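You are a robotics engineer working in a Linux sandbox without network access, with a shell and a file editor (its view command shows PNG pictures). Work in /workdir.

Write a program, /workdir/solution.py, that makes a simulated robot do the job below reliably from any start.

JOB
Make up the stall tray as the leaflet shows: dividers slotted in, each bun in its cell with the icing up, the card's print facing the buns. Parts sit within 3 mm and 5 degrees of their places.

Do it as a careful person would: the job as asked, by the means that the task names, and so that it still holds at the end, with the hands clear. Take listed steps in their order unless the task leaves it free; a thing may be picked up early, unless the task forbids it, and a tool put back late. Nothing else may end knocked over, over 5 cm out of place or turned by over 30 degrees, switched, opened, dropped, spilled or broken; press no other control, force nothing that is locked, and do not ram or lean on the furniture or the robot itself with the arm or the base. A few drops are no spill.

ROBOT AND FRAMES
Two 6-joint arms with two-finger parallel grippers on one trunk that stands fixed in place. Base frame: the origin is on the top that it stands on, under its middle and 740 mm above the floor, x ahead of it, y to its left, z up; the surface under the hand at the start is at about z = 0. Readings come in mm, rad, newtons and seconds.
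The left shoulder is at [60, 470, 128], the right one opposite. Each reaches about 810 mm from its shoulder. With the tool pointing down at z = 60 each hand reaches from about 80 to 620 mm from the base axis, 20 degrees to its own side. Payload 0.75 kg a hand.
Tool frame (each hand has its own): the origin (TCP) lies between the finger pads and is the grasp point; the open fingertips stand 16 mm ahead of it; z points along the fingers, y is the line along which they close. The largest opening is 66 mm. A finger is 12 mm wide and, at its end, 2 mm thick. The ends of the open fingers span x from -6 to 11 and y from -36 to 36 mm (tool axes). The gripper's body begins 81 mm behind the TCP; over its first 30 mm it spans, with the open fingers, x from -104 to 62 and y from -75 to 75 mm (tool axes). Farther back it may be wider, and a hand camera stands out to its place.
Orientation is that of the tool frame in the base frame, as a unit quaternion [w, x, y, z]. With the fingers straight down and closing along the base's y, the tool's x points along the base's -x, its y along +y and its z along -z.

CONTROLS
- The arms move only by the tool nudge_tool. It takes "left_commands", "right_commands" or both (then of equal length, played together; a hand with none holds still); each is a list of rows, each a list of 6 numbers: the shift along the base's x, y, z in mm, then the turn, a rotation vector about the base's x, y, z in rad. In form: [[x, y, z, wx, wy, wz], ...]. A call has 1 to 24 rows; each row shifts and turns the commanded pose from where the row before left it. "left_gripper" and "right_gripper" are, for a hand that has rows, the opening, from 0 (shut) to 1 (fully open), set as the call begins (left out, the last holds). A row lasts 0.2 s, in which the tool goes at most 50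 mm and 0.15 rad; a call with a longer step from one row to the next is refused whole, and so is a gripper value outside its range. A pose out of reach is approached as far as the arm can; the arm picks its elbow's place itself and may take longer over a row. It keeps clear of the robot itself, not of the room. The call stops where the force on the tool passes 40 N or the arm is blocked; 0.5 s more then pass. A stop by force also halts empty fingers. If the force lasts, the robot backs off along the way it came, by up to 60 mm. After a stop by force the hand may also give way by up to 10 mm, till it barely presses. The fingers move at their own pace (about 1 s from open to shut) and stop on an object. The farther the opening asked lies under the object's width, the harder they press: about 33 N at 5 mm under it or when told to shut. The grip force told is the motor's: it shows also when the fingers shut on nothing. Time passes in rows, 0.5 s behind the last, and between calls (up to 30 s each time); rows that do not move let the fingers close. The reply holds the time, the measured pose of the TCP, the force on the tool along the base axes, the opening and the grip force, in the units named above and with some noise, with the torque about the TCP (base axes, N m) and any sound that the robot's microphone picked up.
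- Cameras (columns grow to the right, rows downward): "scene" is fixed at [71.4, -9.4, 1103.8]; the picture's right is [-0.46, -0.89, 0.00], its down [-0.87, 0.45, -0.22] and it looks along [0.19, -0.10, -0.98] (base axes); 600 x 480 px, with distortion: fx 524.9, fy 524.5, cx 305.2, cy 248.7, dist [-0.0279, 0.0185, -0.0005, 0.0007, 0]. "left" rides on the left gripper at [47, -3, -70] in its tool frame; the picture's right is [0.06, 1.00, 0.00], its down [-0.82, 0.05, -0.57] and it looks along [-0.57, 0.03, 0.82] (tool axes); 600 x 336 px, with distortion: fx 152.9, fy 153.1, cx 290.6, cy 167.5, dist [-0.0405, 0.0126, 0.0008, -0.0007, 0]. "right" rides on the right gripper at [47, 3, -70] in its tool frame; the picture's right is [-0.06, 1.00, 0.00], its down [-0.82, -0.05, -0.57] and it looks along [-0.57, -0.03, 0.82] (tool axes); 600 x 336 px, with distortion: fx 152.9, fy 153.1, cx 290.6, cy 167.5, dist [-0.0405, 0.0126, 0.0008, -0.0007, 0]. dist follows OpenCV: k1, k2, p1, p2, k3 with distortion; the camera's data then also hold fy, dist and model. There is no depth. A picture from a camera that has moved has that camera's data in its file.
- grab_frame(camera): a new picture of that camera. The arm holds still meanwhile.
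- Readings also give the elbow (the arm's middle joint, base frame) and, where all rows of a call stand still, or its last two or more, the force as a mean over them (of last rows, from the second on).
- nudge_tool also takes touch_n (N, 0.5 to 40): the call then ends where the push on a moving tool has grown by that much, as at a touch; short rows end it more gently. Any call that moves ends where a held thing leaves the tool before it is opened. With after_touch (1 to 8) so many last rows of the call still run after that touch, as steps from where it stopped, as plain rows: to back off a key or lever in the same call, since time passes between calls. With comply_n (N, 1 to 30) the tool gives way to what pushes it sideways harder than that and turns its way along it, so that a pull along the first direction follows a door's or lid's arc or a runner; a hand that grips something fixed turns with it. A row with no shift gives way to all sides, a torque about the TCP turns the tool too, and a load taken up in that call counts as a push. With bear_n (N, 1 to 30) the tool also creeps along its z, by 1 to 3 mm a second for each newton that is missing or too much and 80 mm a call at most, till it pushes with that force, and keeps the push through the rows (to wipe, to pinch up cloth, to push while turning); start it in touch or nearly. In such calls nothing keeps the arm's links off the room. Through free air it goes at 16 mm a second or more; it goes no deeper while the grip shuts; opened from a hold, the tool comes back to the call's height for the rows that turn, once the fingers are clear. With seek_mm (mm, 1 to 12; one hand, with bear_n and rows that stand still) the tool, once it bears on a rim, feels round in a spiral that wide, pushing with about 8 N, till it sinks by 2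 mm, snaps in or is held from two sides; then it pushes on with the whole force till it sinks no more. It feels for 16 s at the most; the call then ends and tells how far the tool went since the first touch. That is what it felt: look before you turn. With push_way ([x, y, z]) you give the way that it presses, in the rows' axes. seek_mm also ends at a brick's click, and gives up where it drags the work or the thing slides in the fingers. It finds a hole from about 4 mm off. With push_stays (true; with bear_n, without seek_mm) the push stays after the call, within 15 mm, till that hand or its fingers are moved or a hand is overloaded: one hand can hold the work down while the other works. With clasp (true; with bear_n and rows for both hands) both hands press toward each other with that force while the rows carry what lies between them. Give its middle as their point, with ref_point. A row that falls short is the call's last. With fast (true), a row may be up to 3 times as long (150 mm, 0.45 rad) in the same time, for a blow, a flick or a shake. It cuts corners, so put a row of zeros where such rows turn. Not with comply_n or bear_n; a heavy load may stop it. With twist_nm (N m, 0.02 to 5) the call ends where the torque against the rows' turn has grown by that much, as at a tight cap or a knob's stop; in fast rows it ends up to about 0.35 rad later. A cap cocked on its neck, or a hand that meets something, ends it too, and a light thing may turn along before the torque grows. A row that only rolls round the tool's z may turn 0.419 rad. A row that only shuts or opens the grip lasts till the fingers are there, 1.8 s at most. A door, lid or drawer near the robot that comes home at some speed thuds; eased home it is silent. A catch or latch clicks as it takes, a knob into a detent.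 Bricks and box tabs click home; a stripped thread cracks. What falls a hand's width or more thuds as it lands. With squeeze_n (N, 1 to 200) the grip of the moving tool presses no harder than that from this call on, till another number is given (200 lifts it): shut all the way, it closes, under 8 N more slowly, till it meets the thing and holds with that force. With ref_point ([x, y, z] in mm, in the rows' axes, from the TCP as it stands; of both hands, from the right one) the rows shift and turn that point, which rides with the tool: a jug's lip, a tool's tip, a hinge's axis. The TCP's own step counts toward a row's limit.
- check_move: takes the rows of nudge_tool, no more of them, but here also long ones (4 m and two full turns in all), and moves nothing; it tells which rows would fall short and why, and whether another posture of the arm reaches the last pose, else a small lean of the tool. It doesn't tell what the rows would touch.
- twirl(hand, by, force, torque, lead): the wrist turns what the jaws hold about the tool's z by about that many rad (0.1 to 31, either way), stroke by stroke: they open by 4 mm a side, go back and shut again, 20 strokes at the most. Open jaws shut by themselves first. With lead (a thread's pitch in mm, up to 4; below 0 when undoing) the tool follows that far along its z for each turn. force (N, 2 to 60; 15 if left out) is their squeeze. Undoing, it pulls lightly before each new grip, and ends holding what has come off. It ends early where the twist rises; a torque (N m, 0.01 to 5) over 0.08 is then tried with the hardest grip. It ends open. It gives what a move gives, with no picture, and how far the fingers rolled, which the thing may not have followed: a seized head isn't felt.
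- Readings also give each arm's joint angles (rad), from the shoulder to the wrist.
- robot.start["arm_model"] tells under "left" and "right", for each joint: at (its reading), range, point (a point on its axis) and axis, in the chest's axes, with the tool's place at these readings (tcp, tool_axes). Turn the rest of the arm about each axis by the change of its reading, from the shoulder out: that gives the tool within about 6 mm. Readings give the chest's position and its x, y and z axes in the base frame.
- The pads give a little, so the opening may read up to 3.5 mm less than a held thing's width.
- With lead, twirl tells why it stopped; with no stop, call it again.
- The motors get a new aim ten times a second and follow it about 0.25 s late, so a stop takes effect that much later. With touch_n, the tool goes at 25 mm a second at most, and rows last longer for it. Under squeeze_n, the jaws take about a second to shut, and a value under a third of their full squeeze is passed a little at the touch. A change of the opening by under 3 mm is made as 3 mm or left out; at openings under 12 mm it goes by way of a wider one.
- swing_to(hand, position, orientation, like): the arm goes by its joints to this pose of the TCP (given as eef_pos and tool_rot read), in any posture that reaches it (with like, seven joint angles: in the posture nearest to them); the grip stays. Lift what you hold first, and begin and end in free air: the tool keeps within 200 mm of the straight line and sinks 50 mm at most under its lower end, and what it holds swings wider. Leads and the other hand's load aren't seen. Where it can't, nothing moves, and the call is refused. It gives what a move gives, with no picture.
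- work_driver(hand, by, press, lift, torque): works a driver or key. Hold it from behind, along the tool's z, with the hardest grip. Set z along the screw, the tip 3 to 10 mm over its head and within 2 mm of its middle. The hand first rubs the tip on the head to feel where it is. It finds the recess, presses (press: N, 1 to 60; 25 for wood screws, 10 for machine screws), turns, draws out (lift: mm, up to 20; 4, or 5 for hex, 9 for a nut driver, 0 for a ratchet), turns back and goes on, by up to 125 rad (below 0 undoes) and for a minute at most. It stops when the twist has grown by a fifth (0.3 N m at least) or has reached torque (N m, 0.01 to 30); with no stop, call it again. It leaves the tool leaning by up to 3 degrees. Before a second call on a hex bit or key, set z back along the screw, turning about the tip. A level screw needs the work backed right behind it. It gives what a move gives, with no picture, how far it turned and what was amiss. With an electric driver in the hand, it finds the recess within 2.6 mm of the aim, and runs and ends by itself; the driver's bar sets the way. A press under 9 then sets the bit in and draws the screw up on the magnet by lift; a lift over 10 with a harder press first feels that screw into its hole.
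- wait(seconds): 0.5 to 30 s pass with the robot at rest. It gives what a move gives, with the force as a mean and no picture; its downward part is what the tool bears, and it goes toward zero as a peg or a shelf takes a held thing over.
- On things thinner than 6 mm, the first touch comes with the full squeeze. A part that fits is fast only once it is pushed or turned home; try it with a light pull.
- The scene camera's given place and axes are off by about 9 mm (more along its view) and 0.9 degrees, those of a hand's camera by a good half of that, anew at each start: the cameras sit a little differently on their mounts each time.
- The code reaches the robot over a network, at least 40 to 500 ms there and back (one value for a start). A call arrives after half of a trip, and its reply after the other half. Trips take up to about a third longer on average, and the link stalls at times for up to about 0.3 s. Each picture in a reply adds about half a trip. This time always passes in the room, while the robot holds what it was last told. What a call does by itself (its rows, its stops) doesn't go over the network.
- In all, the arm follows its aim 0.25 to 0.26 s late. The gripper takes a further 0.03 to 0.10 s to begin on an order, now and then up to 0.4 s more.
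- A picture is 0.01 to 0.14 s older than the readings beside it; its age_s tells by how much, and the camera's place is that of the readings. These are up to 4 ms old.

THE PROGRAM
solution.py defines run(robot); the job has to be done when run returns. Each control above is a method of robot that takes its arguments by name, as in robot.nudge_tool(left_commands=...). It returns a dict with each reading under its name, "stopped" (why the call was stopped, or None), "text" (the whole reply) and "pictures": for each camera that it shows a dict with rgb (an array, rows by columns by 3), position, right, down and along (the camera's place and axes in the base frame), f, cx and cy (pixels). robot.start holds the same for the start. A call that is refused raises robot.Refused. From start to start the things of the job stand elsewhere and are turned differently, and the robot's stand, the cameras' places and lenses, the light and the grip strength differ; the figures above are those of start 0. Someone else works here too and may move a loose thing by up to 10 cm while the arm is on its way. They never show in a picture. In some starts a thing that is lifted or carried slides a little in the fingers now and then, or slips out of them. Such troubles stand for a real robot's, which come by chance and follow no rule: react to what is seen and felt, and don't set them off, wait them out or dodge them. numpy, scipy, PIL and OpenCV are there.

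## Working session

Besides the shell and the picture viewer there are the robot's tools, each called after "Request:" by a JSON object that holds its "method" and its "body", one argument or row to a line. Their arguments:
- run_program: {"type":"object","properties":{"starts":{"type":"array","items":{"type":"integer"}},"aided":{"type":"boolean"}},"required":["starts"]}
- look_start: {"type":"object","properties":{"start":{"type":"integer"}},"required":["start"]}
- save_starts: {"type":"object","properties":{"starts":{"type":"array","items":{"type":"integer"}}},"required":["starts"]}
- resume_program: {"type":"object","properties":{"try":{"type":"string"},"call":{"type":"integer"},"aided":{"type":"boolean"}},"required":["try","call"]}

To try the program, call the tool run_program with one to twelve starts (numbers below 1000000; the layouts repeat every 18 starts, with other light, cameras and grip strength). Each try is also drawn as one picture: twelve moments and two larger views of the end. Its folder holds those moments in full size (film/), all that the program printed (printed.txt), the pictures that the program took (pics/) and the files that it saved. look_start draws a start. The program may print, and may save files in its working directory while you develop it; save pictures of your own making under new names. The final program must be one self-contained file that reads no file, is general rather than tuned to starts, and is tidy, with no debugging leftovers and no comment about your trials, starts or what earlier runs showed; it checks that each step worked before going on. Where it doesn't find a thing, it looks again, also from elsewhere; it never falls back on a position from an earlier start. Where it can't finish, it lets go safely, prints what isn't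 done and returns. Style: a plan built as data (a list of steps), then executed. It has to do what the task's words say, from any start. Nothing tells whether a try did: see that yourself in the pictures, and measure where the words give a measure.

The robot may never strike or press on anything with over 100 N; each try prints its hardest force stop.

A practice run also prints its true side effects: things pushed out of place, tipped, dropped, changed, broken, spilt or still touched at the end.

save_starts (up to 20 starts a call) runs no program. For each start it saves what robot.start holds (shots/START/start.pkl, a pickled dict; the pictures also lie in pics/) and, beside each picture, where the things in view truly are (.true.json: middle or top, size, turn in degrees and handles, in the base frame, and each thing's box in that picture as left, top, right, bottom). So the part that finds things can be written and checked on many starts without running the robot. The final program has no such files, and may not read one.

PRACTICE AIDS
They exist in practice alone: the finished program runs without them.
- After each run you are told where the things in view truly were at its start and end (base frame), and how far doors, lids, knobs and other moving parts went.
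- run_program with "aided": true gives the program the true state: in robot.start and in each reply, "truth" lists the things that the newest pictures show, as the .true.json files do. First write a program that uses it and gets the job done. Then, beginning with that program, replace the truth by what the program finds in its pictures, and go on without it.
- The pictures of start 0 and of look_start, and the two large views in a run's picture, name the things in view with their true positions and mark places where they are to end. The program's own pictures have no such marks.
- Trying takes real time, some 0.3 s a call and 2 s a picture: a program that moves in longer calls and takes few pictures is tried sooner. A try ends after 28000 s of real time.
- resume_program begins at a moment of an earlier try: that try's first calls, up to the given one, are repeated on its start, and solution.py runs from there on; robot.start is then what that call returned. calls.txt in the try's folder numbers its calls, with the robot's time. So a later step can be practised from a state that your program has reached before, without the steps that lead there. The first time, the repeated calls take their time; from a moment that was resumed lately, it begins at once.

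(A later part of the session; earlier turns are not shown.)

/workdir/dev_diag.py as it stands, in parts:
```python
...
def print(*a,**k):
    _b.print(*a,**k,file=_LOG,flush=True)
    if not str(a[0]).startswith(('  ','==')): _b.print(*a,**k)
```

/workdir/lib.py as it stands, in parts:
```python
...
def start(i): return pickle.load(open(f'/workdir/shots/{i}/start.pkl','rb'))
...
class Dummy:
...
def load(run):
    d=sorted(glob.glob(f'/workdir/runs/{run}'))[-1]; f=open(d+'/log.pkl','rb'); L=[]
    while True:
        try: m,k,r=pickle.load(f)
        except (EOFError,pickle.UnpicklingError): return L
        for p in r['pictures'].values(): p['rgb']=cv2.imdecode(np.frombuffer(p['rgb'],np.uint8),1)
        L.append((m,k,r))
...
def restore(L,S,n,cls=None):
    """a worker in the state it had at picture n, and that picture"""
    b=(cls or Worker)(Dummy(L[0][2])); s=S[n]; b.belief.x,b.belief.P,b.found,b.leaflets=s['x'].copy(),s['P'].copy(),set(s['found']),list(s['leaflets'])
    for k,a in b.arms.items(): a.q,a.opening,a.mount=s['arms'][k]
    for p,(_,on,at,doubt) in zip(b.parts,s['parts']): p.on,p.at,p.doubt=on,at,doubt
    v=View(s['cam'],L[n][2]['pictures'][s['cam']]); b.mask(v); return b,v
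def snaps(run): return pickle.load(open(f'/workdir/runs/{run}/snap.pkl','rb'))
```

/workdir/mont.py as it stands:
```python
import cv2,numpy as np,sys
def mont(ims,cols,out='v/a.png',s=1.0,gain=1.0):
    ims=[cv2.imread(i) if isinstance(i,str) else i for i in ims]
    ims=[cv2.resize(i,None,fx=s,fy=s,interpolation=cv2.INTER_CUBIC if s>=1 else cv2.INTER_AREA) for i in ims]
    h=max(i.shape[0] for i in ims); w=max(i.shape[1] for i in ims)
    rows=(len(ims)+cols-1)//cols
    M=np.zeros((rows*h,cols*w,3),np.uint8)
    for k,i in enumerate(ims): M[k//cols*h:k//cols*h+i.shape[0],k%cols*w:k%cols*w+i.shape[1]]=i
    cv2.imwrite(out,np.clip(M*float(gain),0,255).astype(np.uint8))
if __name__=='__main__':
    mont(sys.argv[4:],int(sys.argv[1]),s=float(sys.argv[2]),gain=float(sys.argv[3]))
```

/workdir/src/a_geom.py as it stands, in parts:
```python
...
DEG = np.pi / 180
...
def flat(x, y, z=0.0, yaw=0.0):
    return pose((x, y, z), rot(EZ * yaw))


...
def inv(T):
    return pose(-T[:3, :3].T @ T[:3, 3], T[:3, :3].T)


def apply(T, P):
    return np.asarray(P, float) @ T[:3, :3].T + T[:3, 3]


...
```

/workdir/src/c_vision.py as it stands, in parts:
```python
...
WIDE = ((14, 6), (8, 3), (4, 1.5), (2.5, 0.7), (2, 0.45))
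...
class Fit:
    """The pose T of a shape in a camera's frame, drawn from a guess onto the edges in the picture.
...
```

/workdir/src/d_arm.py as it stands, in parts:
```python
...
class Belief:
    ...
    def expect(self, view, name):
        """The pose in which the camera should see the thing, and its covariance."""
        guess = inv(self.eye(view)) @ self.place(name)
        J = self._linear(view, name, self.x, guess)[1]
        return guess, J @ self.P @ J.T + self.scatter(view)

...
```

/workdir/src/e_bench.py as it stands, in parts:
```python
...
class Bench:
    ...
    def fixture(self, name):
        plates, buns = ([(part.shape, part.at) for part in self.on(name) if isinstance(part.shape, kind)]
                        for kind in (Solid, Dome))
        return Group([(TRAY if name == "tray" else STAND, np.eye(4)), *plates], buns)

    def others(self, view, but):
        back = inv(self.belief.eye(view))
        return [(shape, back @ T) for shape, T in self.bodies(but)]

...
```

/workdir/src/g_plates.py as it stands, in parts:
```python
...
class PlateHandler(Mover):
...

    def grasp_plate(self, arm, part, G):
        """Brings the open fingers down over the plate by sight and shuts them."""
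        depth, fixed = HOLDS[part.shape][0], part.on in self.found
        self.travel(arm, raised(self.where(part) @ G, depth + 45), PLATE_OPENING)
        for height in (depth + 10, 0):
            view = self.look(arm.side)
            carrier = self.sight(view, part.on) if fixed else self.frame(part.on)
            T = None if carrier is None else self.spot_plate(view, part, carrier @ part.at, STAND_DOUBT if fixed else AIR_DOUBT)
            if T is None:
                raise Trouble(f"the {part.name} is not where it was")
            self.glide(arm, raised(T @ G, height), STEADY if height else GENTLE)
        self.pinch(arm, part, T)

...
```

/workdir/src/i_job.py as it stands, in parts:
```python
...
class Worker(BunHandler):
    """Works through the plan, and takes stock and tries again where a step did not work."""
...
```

View /workdir/v/a.png

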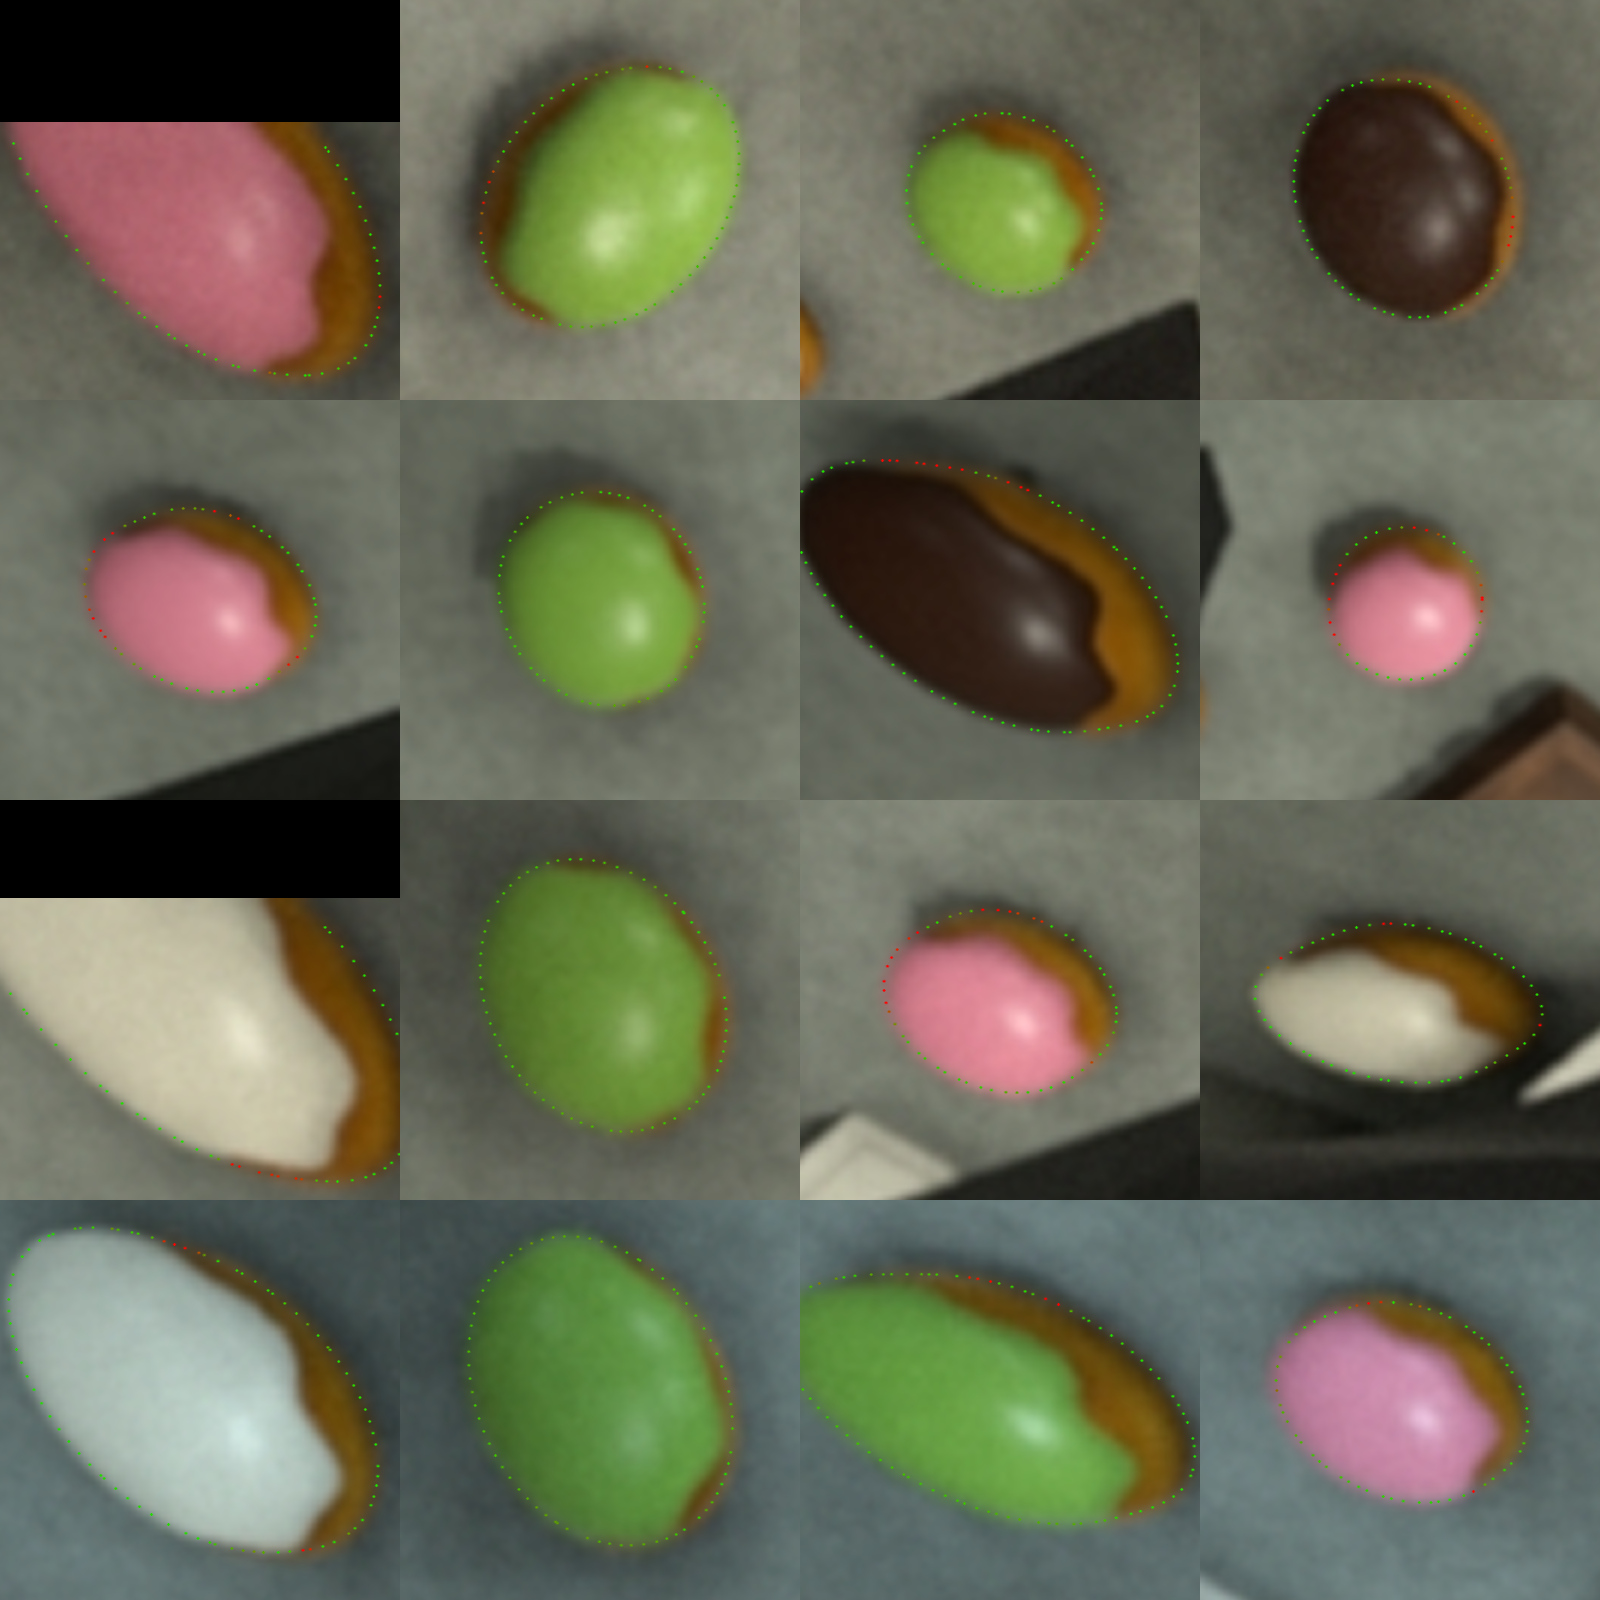

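```bash
cd /workdir; tail -n 8 /tmp/bash_jobs.1000/1fb3be51f28b/std{out,err}; nproc
```

```text
==> /tmp/bash_jobs.1000/1fb3be51f28b/stdout <==
010_start6 63
010_start0 133
010_start10 28
010_start4 55 0.5760692877803996 129
010_start4 59 0.7162545306290985 127
010_start4 73 0.5995048312329819 128
010_start6 117 0.49458535308558776 112
010_start6 127 0.5415300945378482 119

==> /tmp/bash_jobs.1000/1fb3be51f28b/stderr <==
real	17m12.899s
user	33m8.819s
sys	0m1.714s
Traceback (most recent call last):
  File "/workdir/t22.py", line 6, in <module>
    b,v=restore(L,S,n); arm=b.arms[v.camera]; part=b.on(v.camera)[0]
                            ~~~~~~^^^^^^^^^^
KeyError: 'scene'
2
```

```bash
cd /workdir; sed -i '1i import os; os.environ["OMP_NUM_THREADS"]=os.environ["OPENBLAS_NUM_THREADS"]="1"' lib.py; echo "cv2.setNumThreads(1)" >> lib.py; python3 t22.py 010_start4:55,59,73 010_start6:117,127 010_start10:59
```

```text
010_start4 55 0.5760692877803996 129
010_start4 59 0.7162545306290985 127
010_start4 73 0.5995048312329819 128
010_start6 117 0.49458535308558776 112
010_start6 127 0.5415300945378482 119
010_start10 59 0.10876624713207966 97
```

View /workdir/v/a.png

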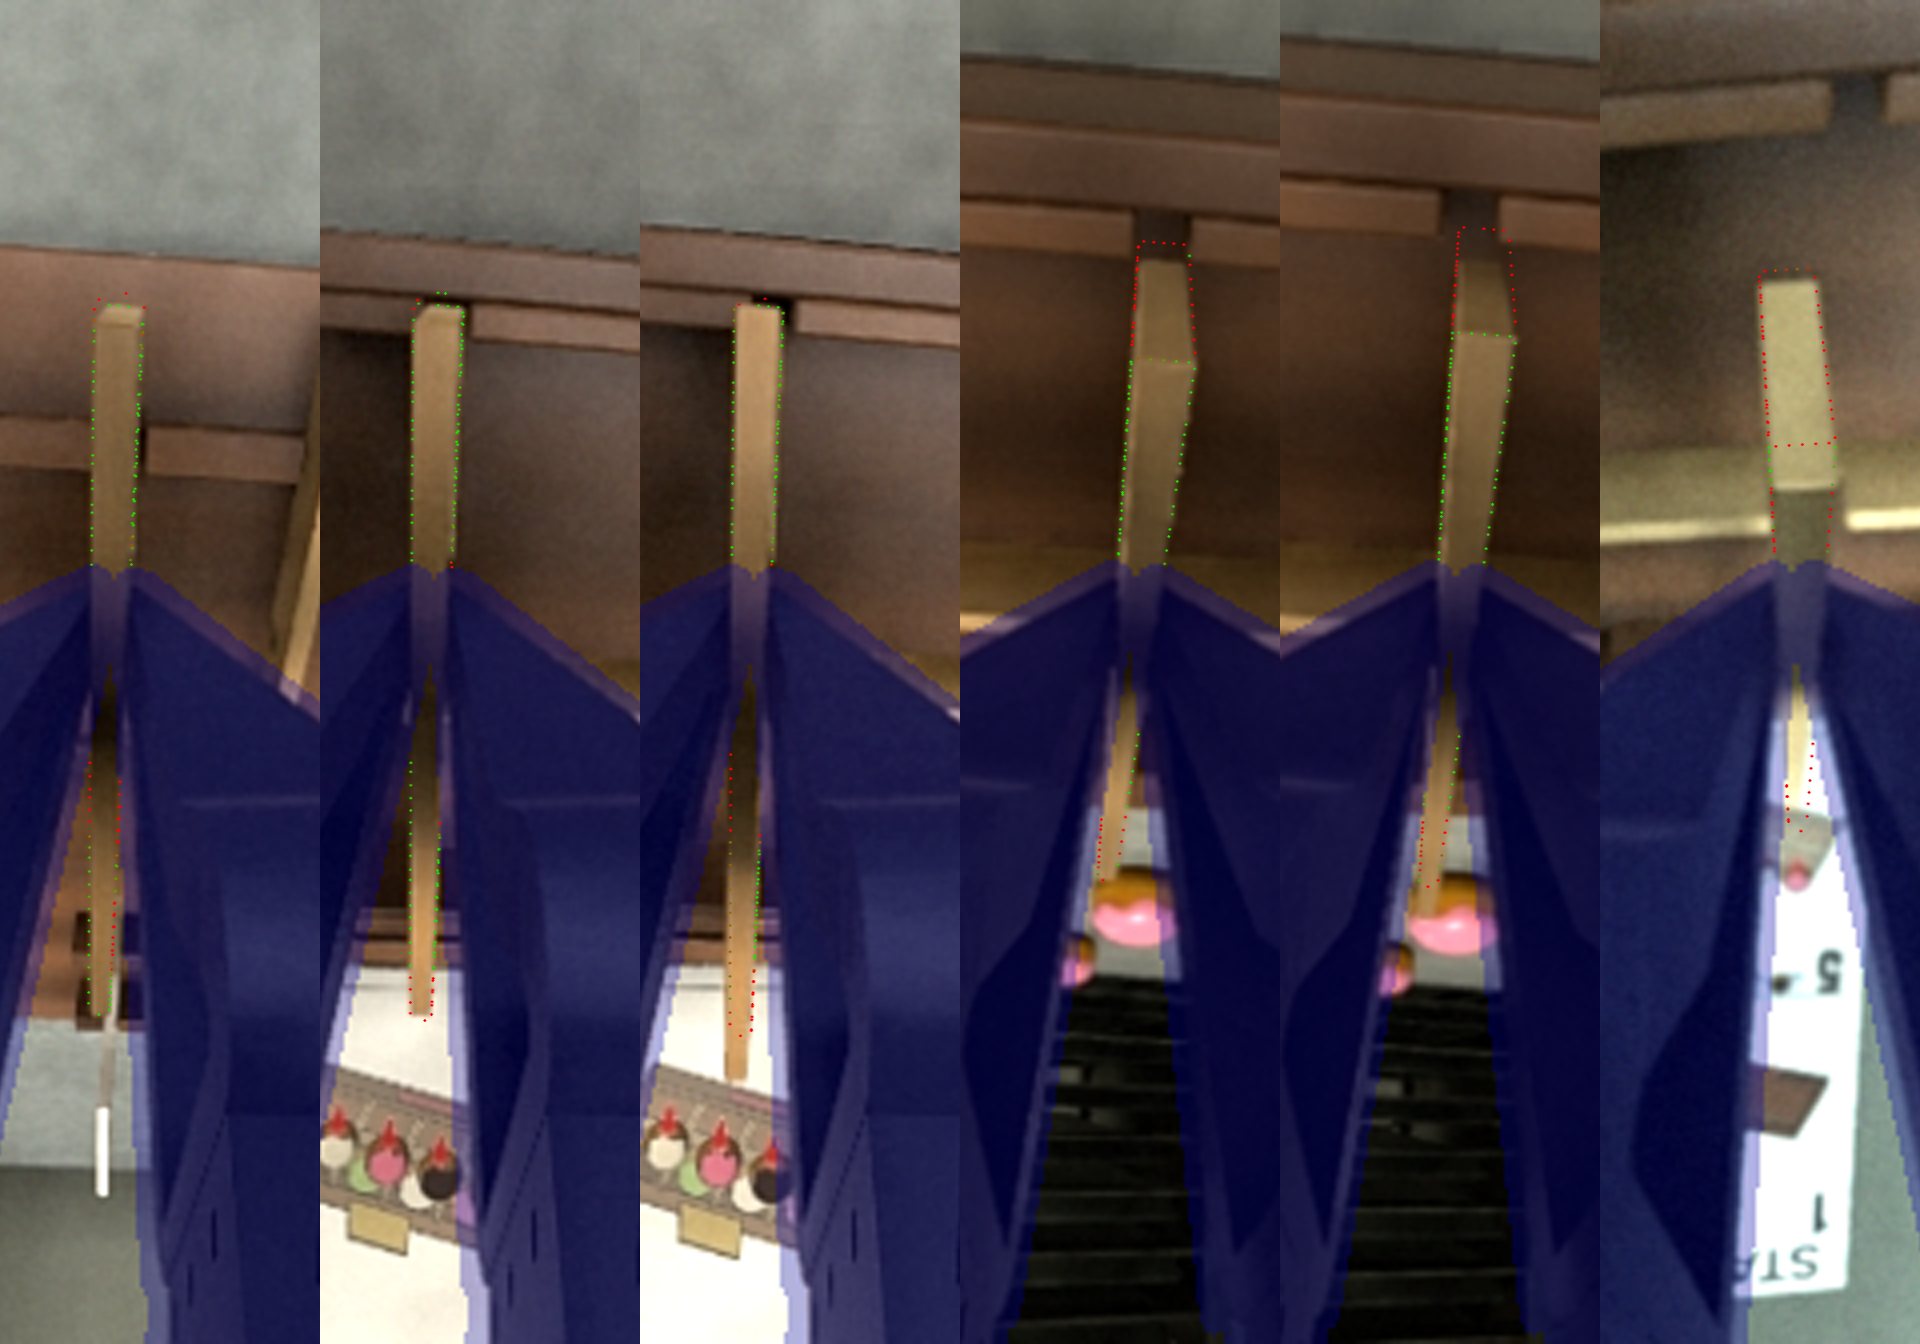

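```bash
cd /workdir; cat > t23.py <<'E'
"""in-hand cases with truth: cached"""
from lib import *
C=[]
for run in sys.argv[1:]:
    L=load(run); S=snaps(run); seq=None
    for n in sorted(S):
        s=S[n]; held=[k for k,p in enumerate(s['parts']) if p[1]==s['cam'] and 'bun' not in p[0]]
        if not held: seq=None if s['caller']=='grasp_plate' else seq; continue
        b,v=restore(L,S,n); part=b.parts[held[0]]; arm=b.arms[v.camera]; true=None
        if seq is None: seq=dict(run=run,k=held[0],at0=part.at.copy(),pics=[]); C.append(seq)
        tr=[t for t in s['truth'] if 'tray' in t['name']]
        if s['caller']=='line_up' and tr:
            f=Fit(v,b.fixture('tray'),*b.belief.expect(v,'tray'),b.others(v,['tray']),WIDE); Tt=flat(*tr[0]['centre'][:2],0,tr[0]['yaw']*DEG)@flat(0,-8.1)
            c=[t for t in s['truth'] if part.name in t['name'] and t['centre'][2]>36 and np.linalg.norm(np.subtract(t['centre'],tr[0]['centre']))<130]
            if c: true=(apply(arm.mount@f.T@inv(Tt),c[0]['centre']),c[0]['tilt'],(arm.mount@f.T)[:3,2])
        seq['pics'].append((n,true))
pickle.dump(C,open('inhand.pkl','wb'))
for q in C:
    sh=Worker(Dummy(start(0))).parts[q['k']].shape; t=[(n,t) for n,t in q['pics'] if t]
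    print(q['run'],q['k'],[n for n,_ in q['pics']],*[(apply(inv(q['at0']),x[0])-sh.bounds.mean(0))[[0,2]].round(1) for n,x in t[:3]])
E
python3 t23.py 010_start0 010_start4 010_start6 010_start10
```

```text
010_start0 0 [19, 22, 24, 26, 28] [-5.1  0.3] [0.5 0.8] [ 0.8 -0.1]
010_start0 0 [82, 84, 86, 88, 90, 92] [2.  1.3] [1.6 1.6] [2.3 1.3]
010_start0 4 [107, 109, 111] [-1.6  0. ] [-0.8 -0.4]
010_start0 3 [124, 126, 128] [-1.5  0.1] [-1.8  0.4]
010_start0 2 [141, 143, 145] [-0.7  0.7] [-0.8  0.2]
010_start0 1 [159, 161, 163, 165, 167] [ 1.6 -0.5] [1.4 0.2] [ 0.7 -0.3]
010_start4 0 [19, 21, 23, 25] [1.5 0.1] [0.6 0.8] [1.1 0.2]
010_start4 4 [38, 40, 42] [-0.7 -0.1] [0.1 0.1]
010_start4 3 [55, 57, 59, 61, 63, 65, 71, 73, 75, 77, 83, 85, 87, 89, 91] [0.5 0.7] [0.7 0.5] [0.8 0.4]
010_start4 3 [109, 111, 113] [0.5 5.7] [0.1 5.7]
010_start4 2 [127, 133, 135, 137, 139, 141, 147, 149, 155, 157] [ 0.9 -2.3] [ 1.  -2.2] [ 0.8 -1.9]
010_start6 0 [20, 23]
010_start6 0 [33, 35, 37, 39, 41] [-0.3  3.2] [-0.4  3.3] [-0.   3.5]
010_start6 0 [95, 97, 99] [-0.  -2.4] [-0.5 -2.2]
010_start6 4 [113, 115, 117, 123, 125, 127, 129, 131, 137, 139, 141, 143, 153, 155, 157, 163] [-0.3 -0.3] [-0.5 -0. ] [-0.9  4. ]
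010_start10 0 [19, 21, 23, 25] [0.7 0.7] [0.6 0.7] [0.4 0.6]
010_start10 4 [40, 43]
010_start10 4 [53, 55, 59, 63, 67, 71, 75] [1.  1.9] [ 1.2 -0.6] [ 1.2 -0.5]
```

```bash
cd /workdir && ls && wc -l src/*.py && cat build.sh lib.py dev_diag.py devlog.py
```

```text
__pycache__
build.sh
dev_diag.py
dev_ins.py
dev_survey.py
devlog.py
exp.py
fing0.pkl
fing1.pkl
fing2.pkl
fing3.pkl
fit005.pkl
inhand.pkl
kin.py
lib.py
mont.py
o1.txt
o2.txt
pics
rep.py
runs
shots
solution.py
src
start0
surv.pkl
t1.py
t10.py
t11.py
t12.py
t13.py
t14.py
t15.py
t16.py
t17.py
t18.py
t19.py
t2.py
t20.py
t21.py
t22.py
t23.py
t3.py
t4.py
t5.py
t6.py
t7.py
t8.py
t9.py
v
vis0.py
  108 src/a_geom.py
  230 src/b_shapes.py
  175 src/c_vision.py
  204 src/d_arm.py
  213 src/e_bench.py
  165 src/f_motion.py
  213 src/g_plates.py
  147 src/h_buns.py
  106 src/i_job.py
 1561 total
#!/bin/bash
# ./build.sh            -> final solution.py
# ./build.sh dev FILE.. -> solution.py with dev logging and FILEs appended
cd /workdir
cat src/*.py > solution.py
if [ "$1" = dev ]; then shift; cat "$@" devlog.py >> solution.py; fi
python3 -m py_compile solution.py && wc -l solution.py
import os; os.environ["OMP_NUM_THREADS"]=os.environ["OPENBLAS_NUM_THREADS"]="1"
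import glob,pickle,json,time,sys
for f in sorted(glob.glob('/workdir/src/*.py')): exec(compile(open(f).read(),f,'exec'))
from mont import mont
np.set_printoptions(precision=2,suppress=True,linewidth=190)
def start(i): return pickle.load(open(f'/workdir/shots/{i}/start.pkl','rb'))
def truth(i): return json.load(open(f'/workdir/shots/{i}/pics/000_scene.true.json'))['things']
class Dummy:
    def __init__(s,st): s.start=st
def draw(view,fits,s=2,gain=1.3,mask=True):
    im=np.clip(view.image[...,::-1]*gain,0,255)
    if mask: im[view.free==0]=im[view.free==0]*.7+[50,0,0]
    im=cv2.resize(im.astype(np.uint8),None,fx=s,fy=s,interpolation=cv2.INTER_CUBIC)
    for f in fits:
        if len(f.points)==0: continue
        uv=(view.project(apply(f.T,f.points))+.5)*s-.5
        for p,w in zip(uv,f.found): cv2.circle(im,(int(p[0]*8),int(p[1]*8)),6,(0,int(255*w),int(255*(1-w))),-1,cv2.LINE_AA,3)
    return im
def load(run):
    d=sorted(glob.glob(f'/workdir/runs/{run}'))[-1]; f=open(d+'/log.pkl','rb'); L=[]
    while True:
        try: m,k,r=pickle.load(f)
        except (EOFError,pickle.UnpicklingError): return L
        for p in r['pictures'].values(): p['rgb']=cv2.imdecode(np.frombuffer(p['rgb'],np.uint8),1)
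        L.append((m,k,r))
class Replay:
    def __init__(s,L): s.L=L; s.start=L[0][2]; s.i=0; s.Refused=type('Refused',(Exception,),{})
    def __getattr__(s,m):
        def call(**k):
            s.i+=1
            if s.i>=len(s.L): raise SystemExit('log ended')
            if s.L[s.i][0]!=m: raise SystemExit(f'diverged at {s.i}: {m} vs {s.L[s.i][0]}')
            return s.L[s.i][2]
        return call
def views(L,b):
    """steps through a log, keeping the bench's arms up"""
    for n,(m,k,r) in enumerate(L):
        if 'time' in r:
            for a in b.arms.values(): a.read(r)
        if m=='grab_frame':
            b.robot=type('R',(),{'grab_frame':staticmethod(lambda camera:r)}); yield n,b.look(k['camera'])
def restore(L,S,n,cls=None):
    """a worker in the state it had at picture n, and that picture"""
    b=(cls or Worker)(Dummy(L[0][2])); s=S[n]; b.belief.x,b.belief.P,b.found,b.leaflets=s['x'].copy(),s['P'].copy(),set(s['found']),list(s['leaflets'])
    for k,a in b.arms.items(): a.q,a.opening,a.mount=s['arms'][k]
    for p,(_,on,at,doubt) in zip(b.parts,s['parts']): p.on,p.at,p.doubt=on,at,doubt
    v=View(s['cam'],L[n][2]['pictures'][s['cam']]); b.mask(v); return b,v
def snaps(run): return pickle.load(open(f'/workdir/runs/{run}/snap.pkl','rb'))
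cv2.setNumThreads(1)


# ======== dev diagnostics (truth is only printed, never used)
def _things():
    t=getattr(REC,'truth',None)
    if isinstance(t,dict): t=t.get('things',t)
    return t or []
def _true_tray():
    for t in _things():
        if 'tray' in t['name']: return flat(*t['centre'][:2],0,t['yaw']*DEG)@flat(0,-8)
def _true_rel(name,near):
    Tt=_true_tray()
    c=[(apply(inv(Tt),t['centre']),t) for t in _things() if name in t['name'] and 'stand' not in t['name']] if Tt is not None else []
    return min(c,key=lambda c:np.linalg.norm(c[0]-near)) if c else (None,None)
def _mid(part): return part.shape.bounds.mean(0)
def _wrap(cls,name,after):
    f=getattr(cls,name)
    def g(self,*a,**k):
        r=f(self,*a,**k); after(self,r,*a,**k); return r
    setattr(cls,name,g)
def _seen(self,tray,view):
    for part in self.on(view.camera):
        T=inv(tray)@self.where(part); p=apply(T,_mid(part)); q,t=_true_rel(part.name,p)
        print('     %d seen %s'%(REC.n,p),'tilt %.1f'%np.degrees(np.arccos(T[2,2])),'' if q is None else 'true-seen %s tilt %s'%(q-p,t.get('tilt')))
_wrap(PlateHandler,'see_tray',_seen)
_wrap(PlateHandler,'sink',lambda s,r,arm,part,goal:print('    ',REC.n,'sink',r,s.misfit(part,goal).T.round(1).tolist()))
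def _spot(s,T,view,part,near,doubt):
    if T is None: print('    ',REC.n,'spot',part.name,None); return
    d=untwist(inv(near)@T)*[1,1,1,57,57,57]
    if part.on in s.arms: return
    print('    ',REC.n,'spot',part.name,part.on,d if isinstance(part.shape,Solid) else gap(T,near)[:3])
_wrap(PlateHandler,'spot_plate',_spot); _wrap(BunHandler,'spot_bun',_spot)
def _chk(s,r,view,part,place,slack):
    q,t=_true_rel(part.name,place[:3,3]); print('    ',REC.n,'check',gap(part.at,place)[:3],'true',None if q is None else q-place[:3,3])
_wrap(BunHandler,'check_bun',_chk)
_wrap(BunHandler,'take_bun',lambda s,r,arm,part,G,T:print('    ',REC.n,'took',arm.side,'open',arm.opening,'at',part.at[:3,3],'F',REC.last[arm.side+'_gripper_force']))
_wrap(PlateHandler,'take_plate',lambda s,r,arm,part,G:print('    ',REC.n,'took',arm.side,'open',arm.opening,'slip',untwist(G@part.at)*[1,1,1,57,57,57]))
_wrap(Worker,'choose',lambda s,r,n:print('== step',n+1,r.name,r.on,'t',REC.t,'call',REC.n))
_wrap(Mover,'get_bearings',lambda s,r:print('lost after survey',[p.name for p in s.on('lost')],'leaflets',len(s.leaflets),'card yaw',round(yaw_of(s.parts[1].at),1)))
def _judge(s,r):
    REC.grab_frame(camera='scene'); o=[]; ok=True
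    for _,name,place in PLAN:
        m=apply(place,(LONG if 'long' in name else SHORT if 'short' in name else CARD).bounds.mean(0)) if 'bun' not in name else place[:3,3]
        q,t=_true_rel(name,m)
        if q is None: o.append(name[:2]+'?'); continue
        e=np.linalg.norm(q-m); ok&=e<3 and t.get('tilt',0)<5; o.append('%s%.1f'%(name[:2],e)+('/%s'%t['tilt'] if t.get('tilt') else ''))
    print('JUDGE',ok,*o)
_wrap(Worker,'finish',_judge)
import builtins as _b
_LOG=open('diag.txt','w')
def print(*a,**k):
    _b.print(*a,**k,file=_LOG,flush=True)
    if not str(a[0]).startswith(('  ','==')): _b.print(*a,**k)


# ======== dev logging
import pickle as _pickle, time as _time, traceback as _tb
np.set_printoptions(precision=2, suppress=True, linewidth=190)
class _Rec:
    def __init__(s, robot):
        s.r = robot; s.start = robot.start; s.Refused = robot.Refused; s.log = []; s.n = 0; s.t = 0; s.last = robot.start
        s.f = open('log.pkl', 'wb'); s.put('start', {}, robot.start)
    def put(s, m, k, r):
        r = dict(r); r['pictures'] = {c: dict(p, rgb=cv2.imencode('.png', p['rgb'])[1].tobytes()) for c, p in r.get('pictures', {}).items()}
        _pickle.dump((m, k, r), s.f); s.f.flush()
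    def __getattr__(s, m):
        def call(**k):
            r = getattr(s.r, m)(**k); s.n += 1; s.t = r.get('time', s.t); s.put(m, k, r)
            if 'time' in r: s.last = r
            if 'truth' in r: s.truth = r['truth']
            if r.get('stopped') or 'sound' in r.get('text', '') or 'heard' in r.get('text', ''):
                print('  !! call', s.n, r.get('stopped'), [l for l in r['text'].split('\n') if not l.startswith(('left_', 'right_', 'chest', 'time'))])
            return r
        return call
_run = run
REC = None
def run(robot):
    global REC
    REC = _Rec(robot); t = _time.time()
    try: _run(REC)
    finally: print('calls', REC.n, 'robot time', REC.t, 'real', round(_time.time() - t), 'cpu', round(_time.process_time()))
```

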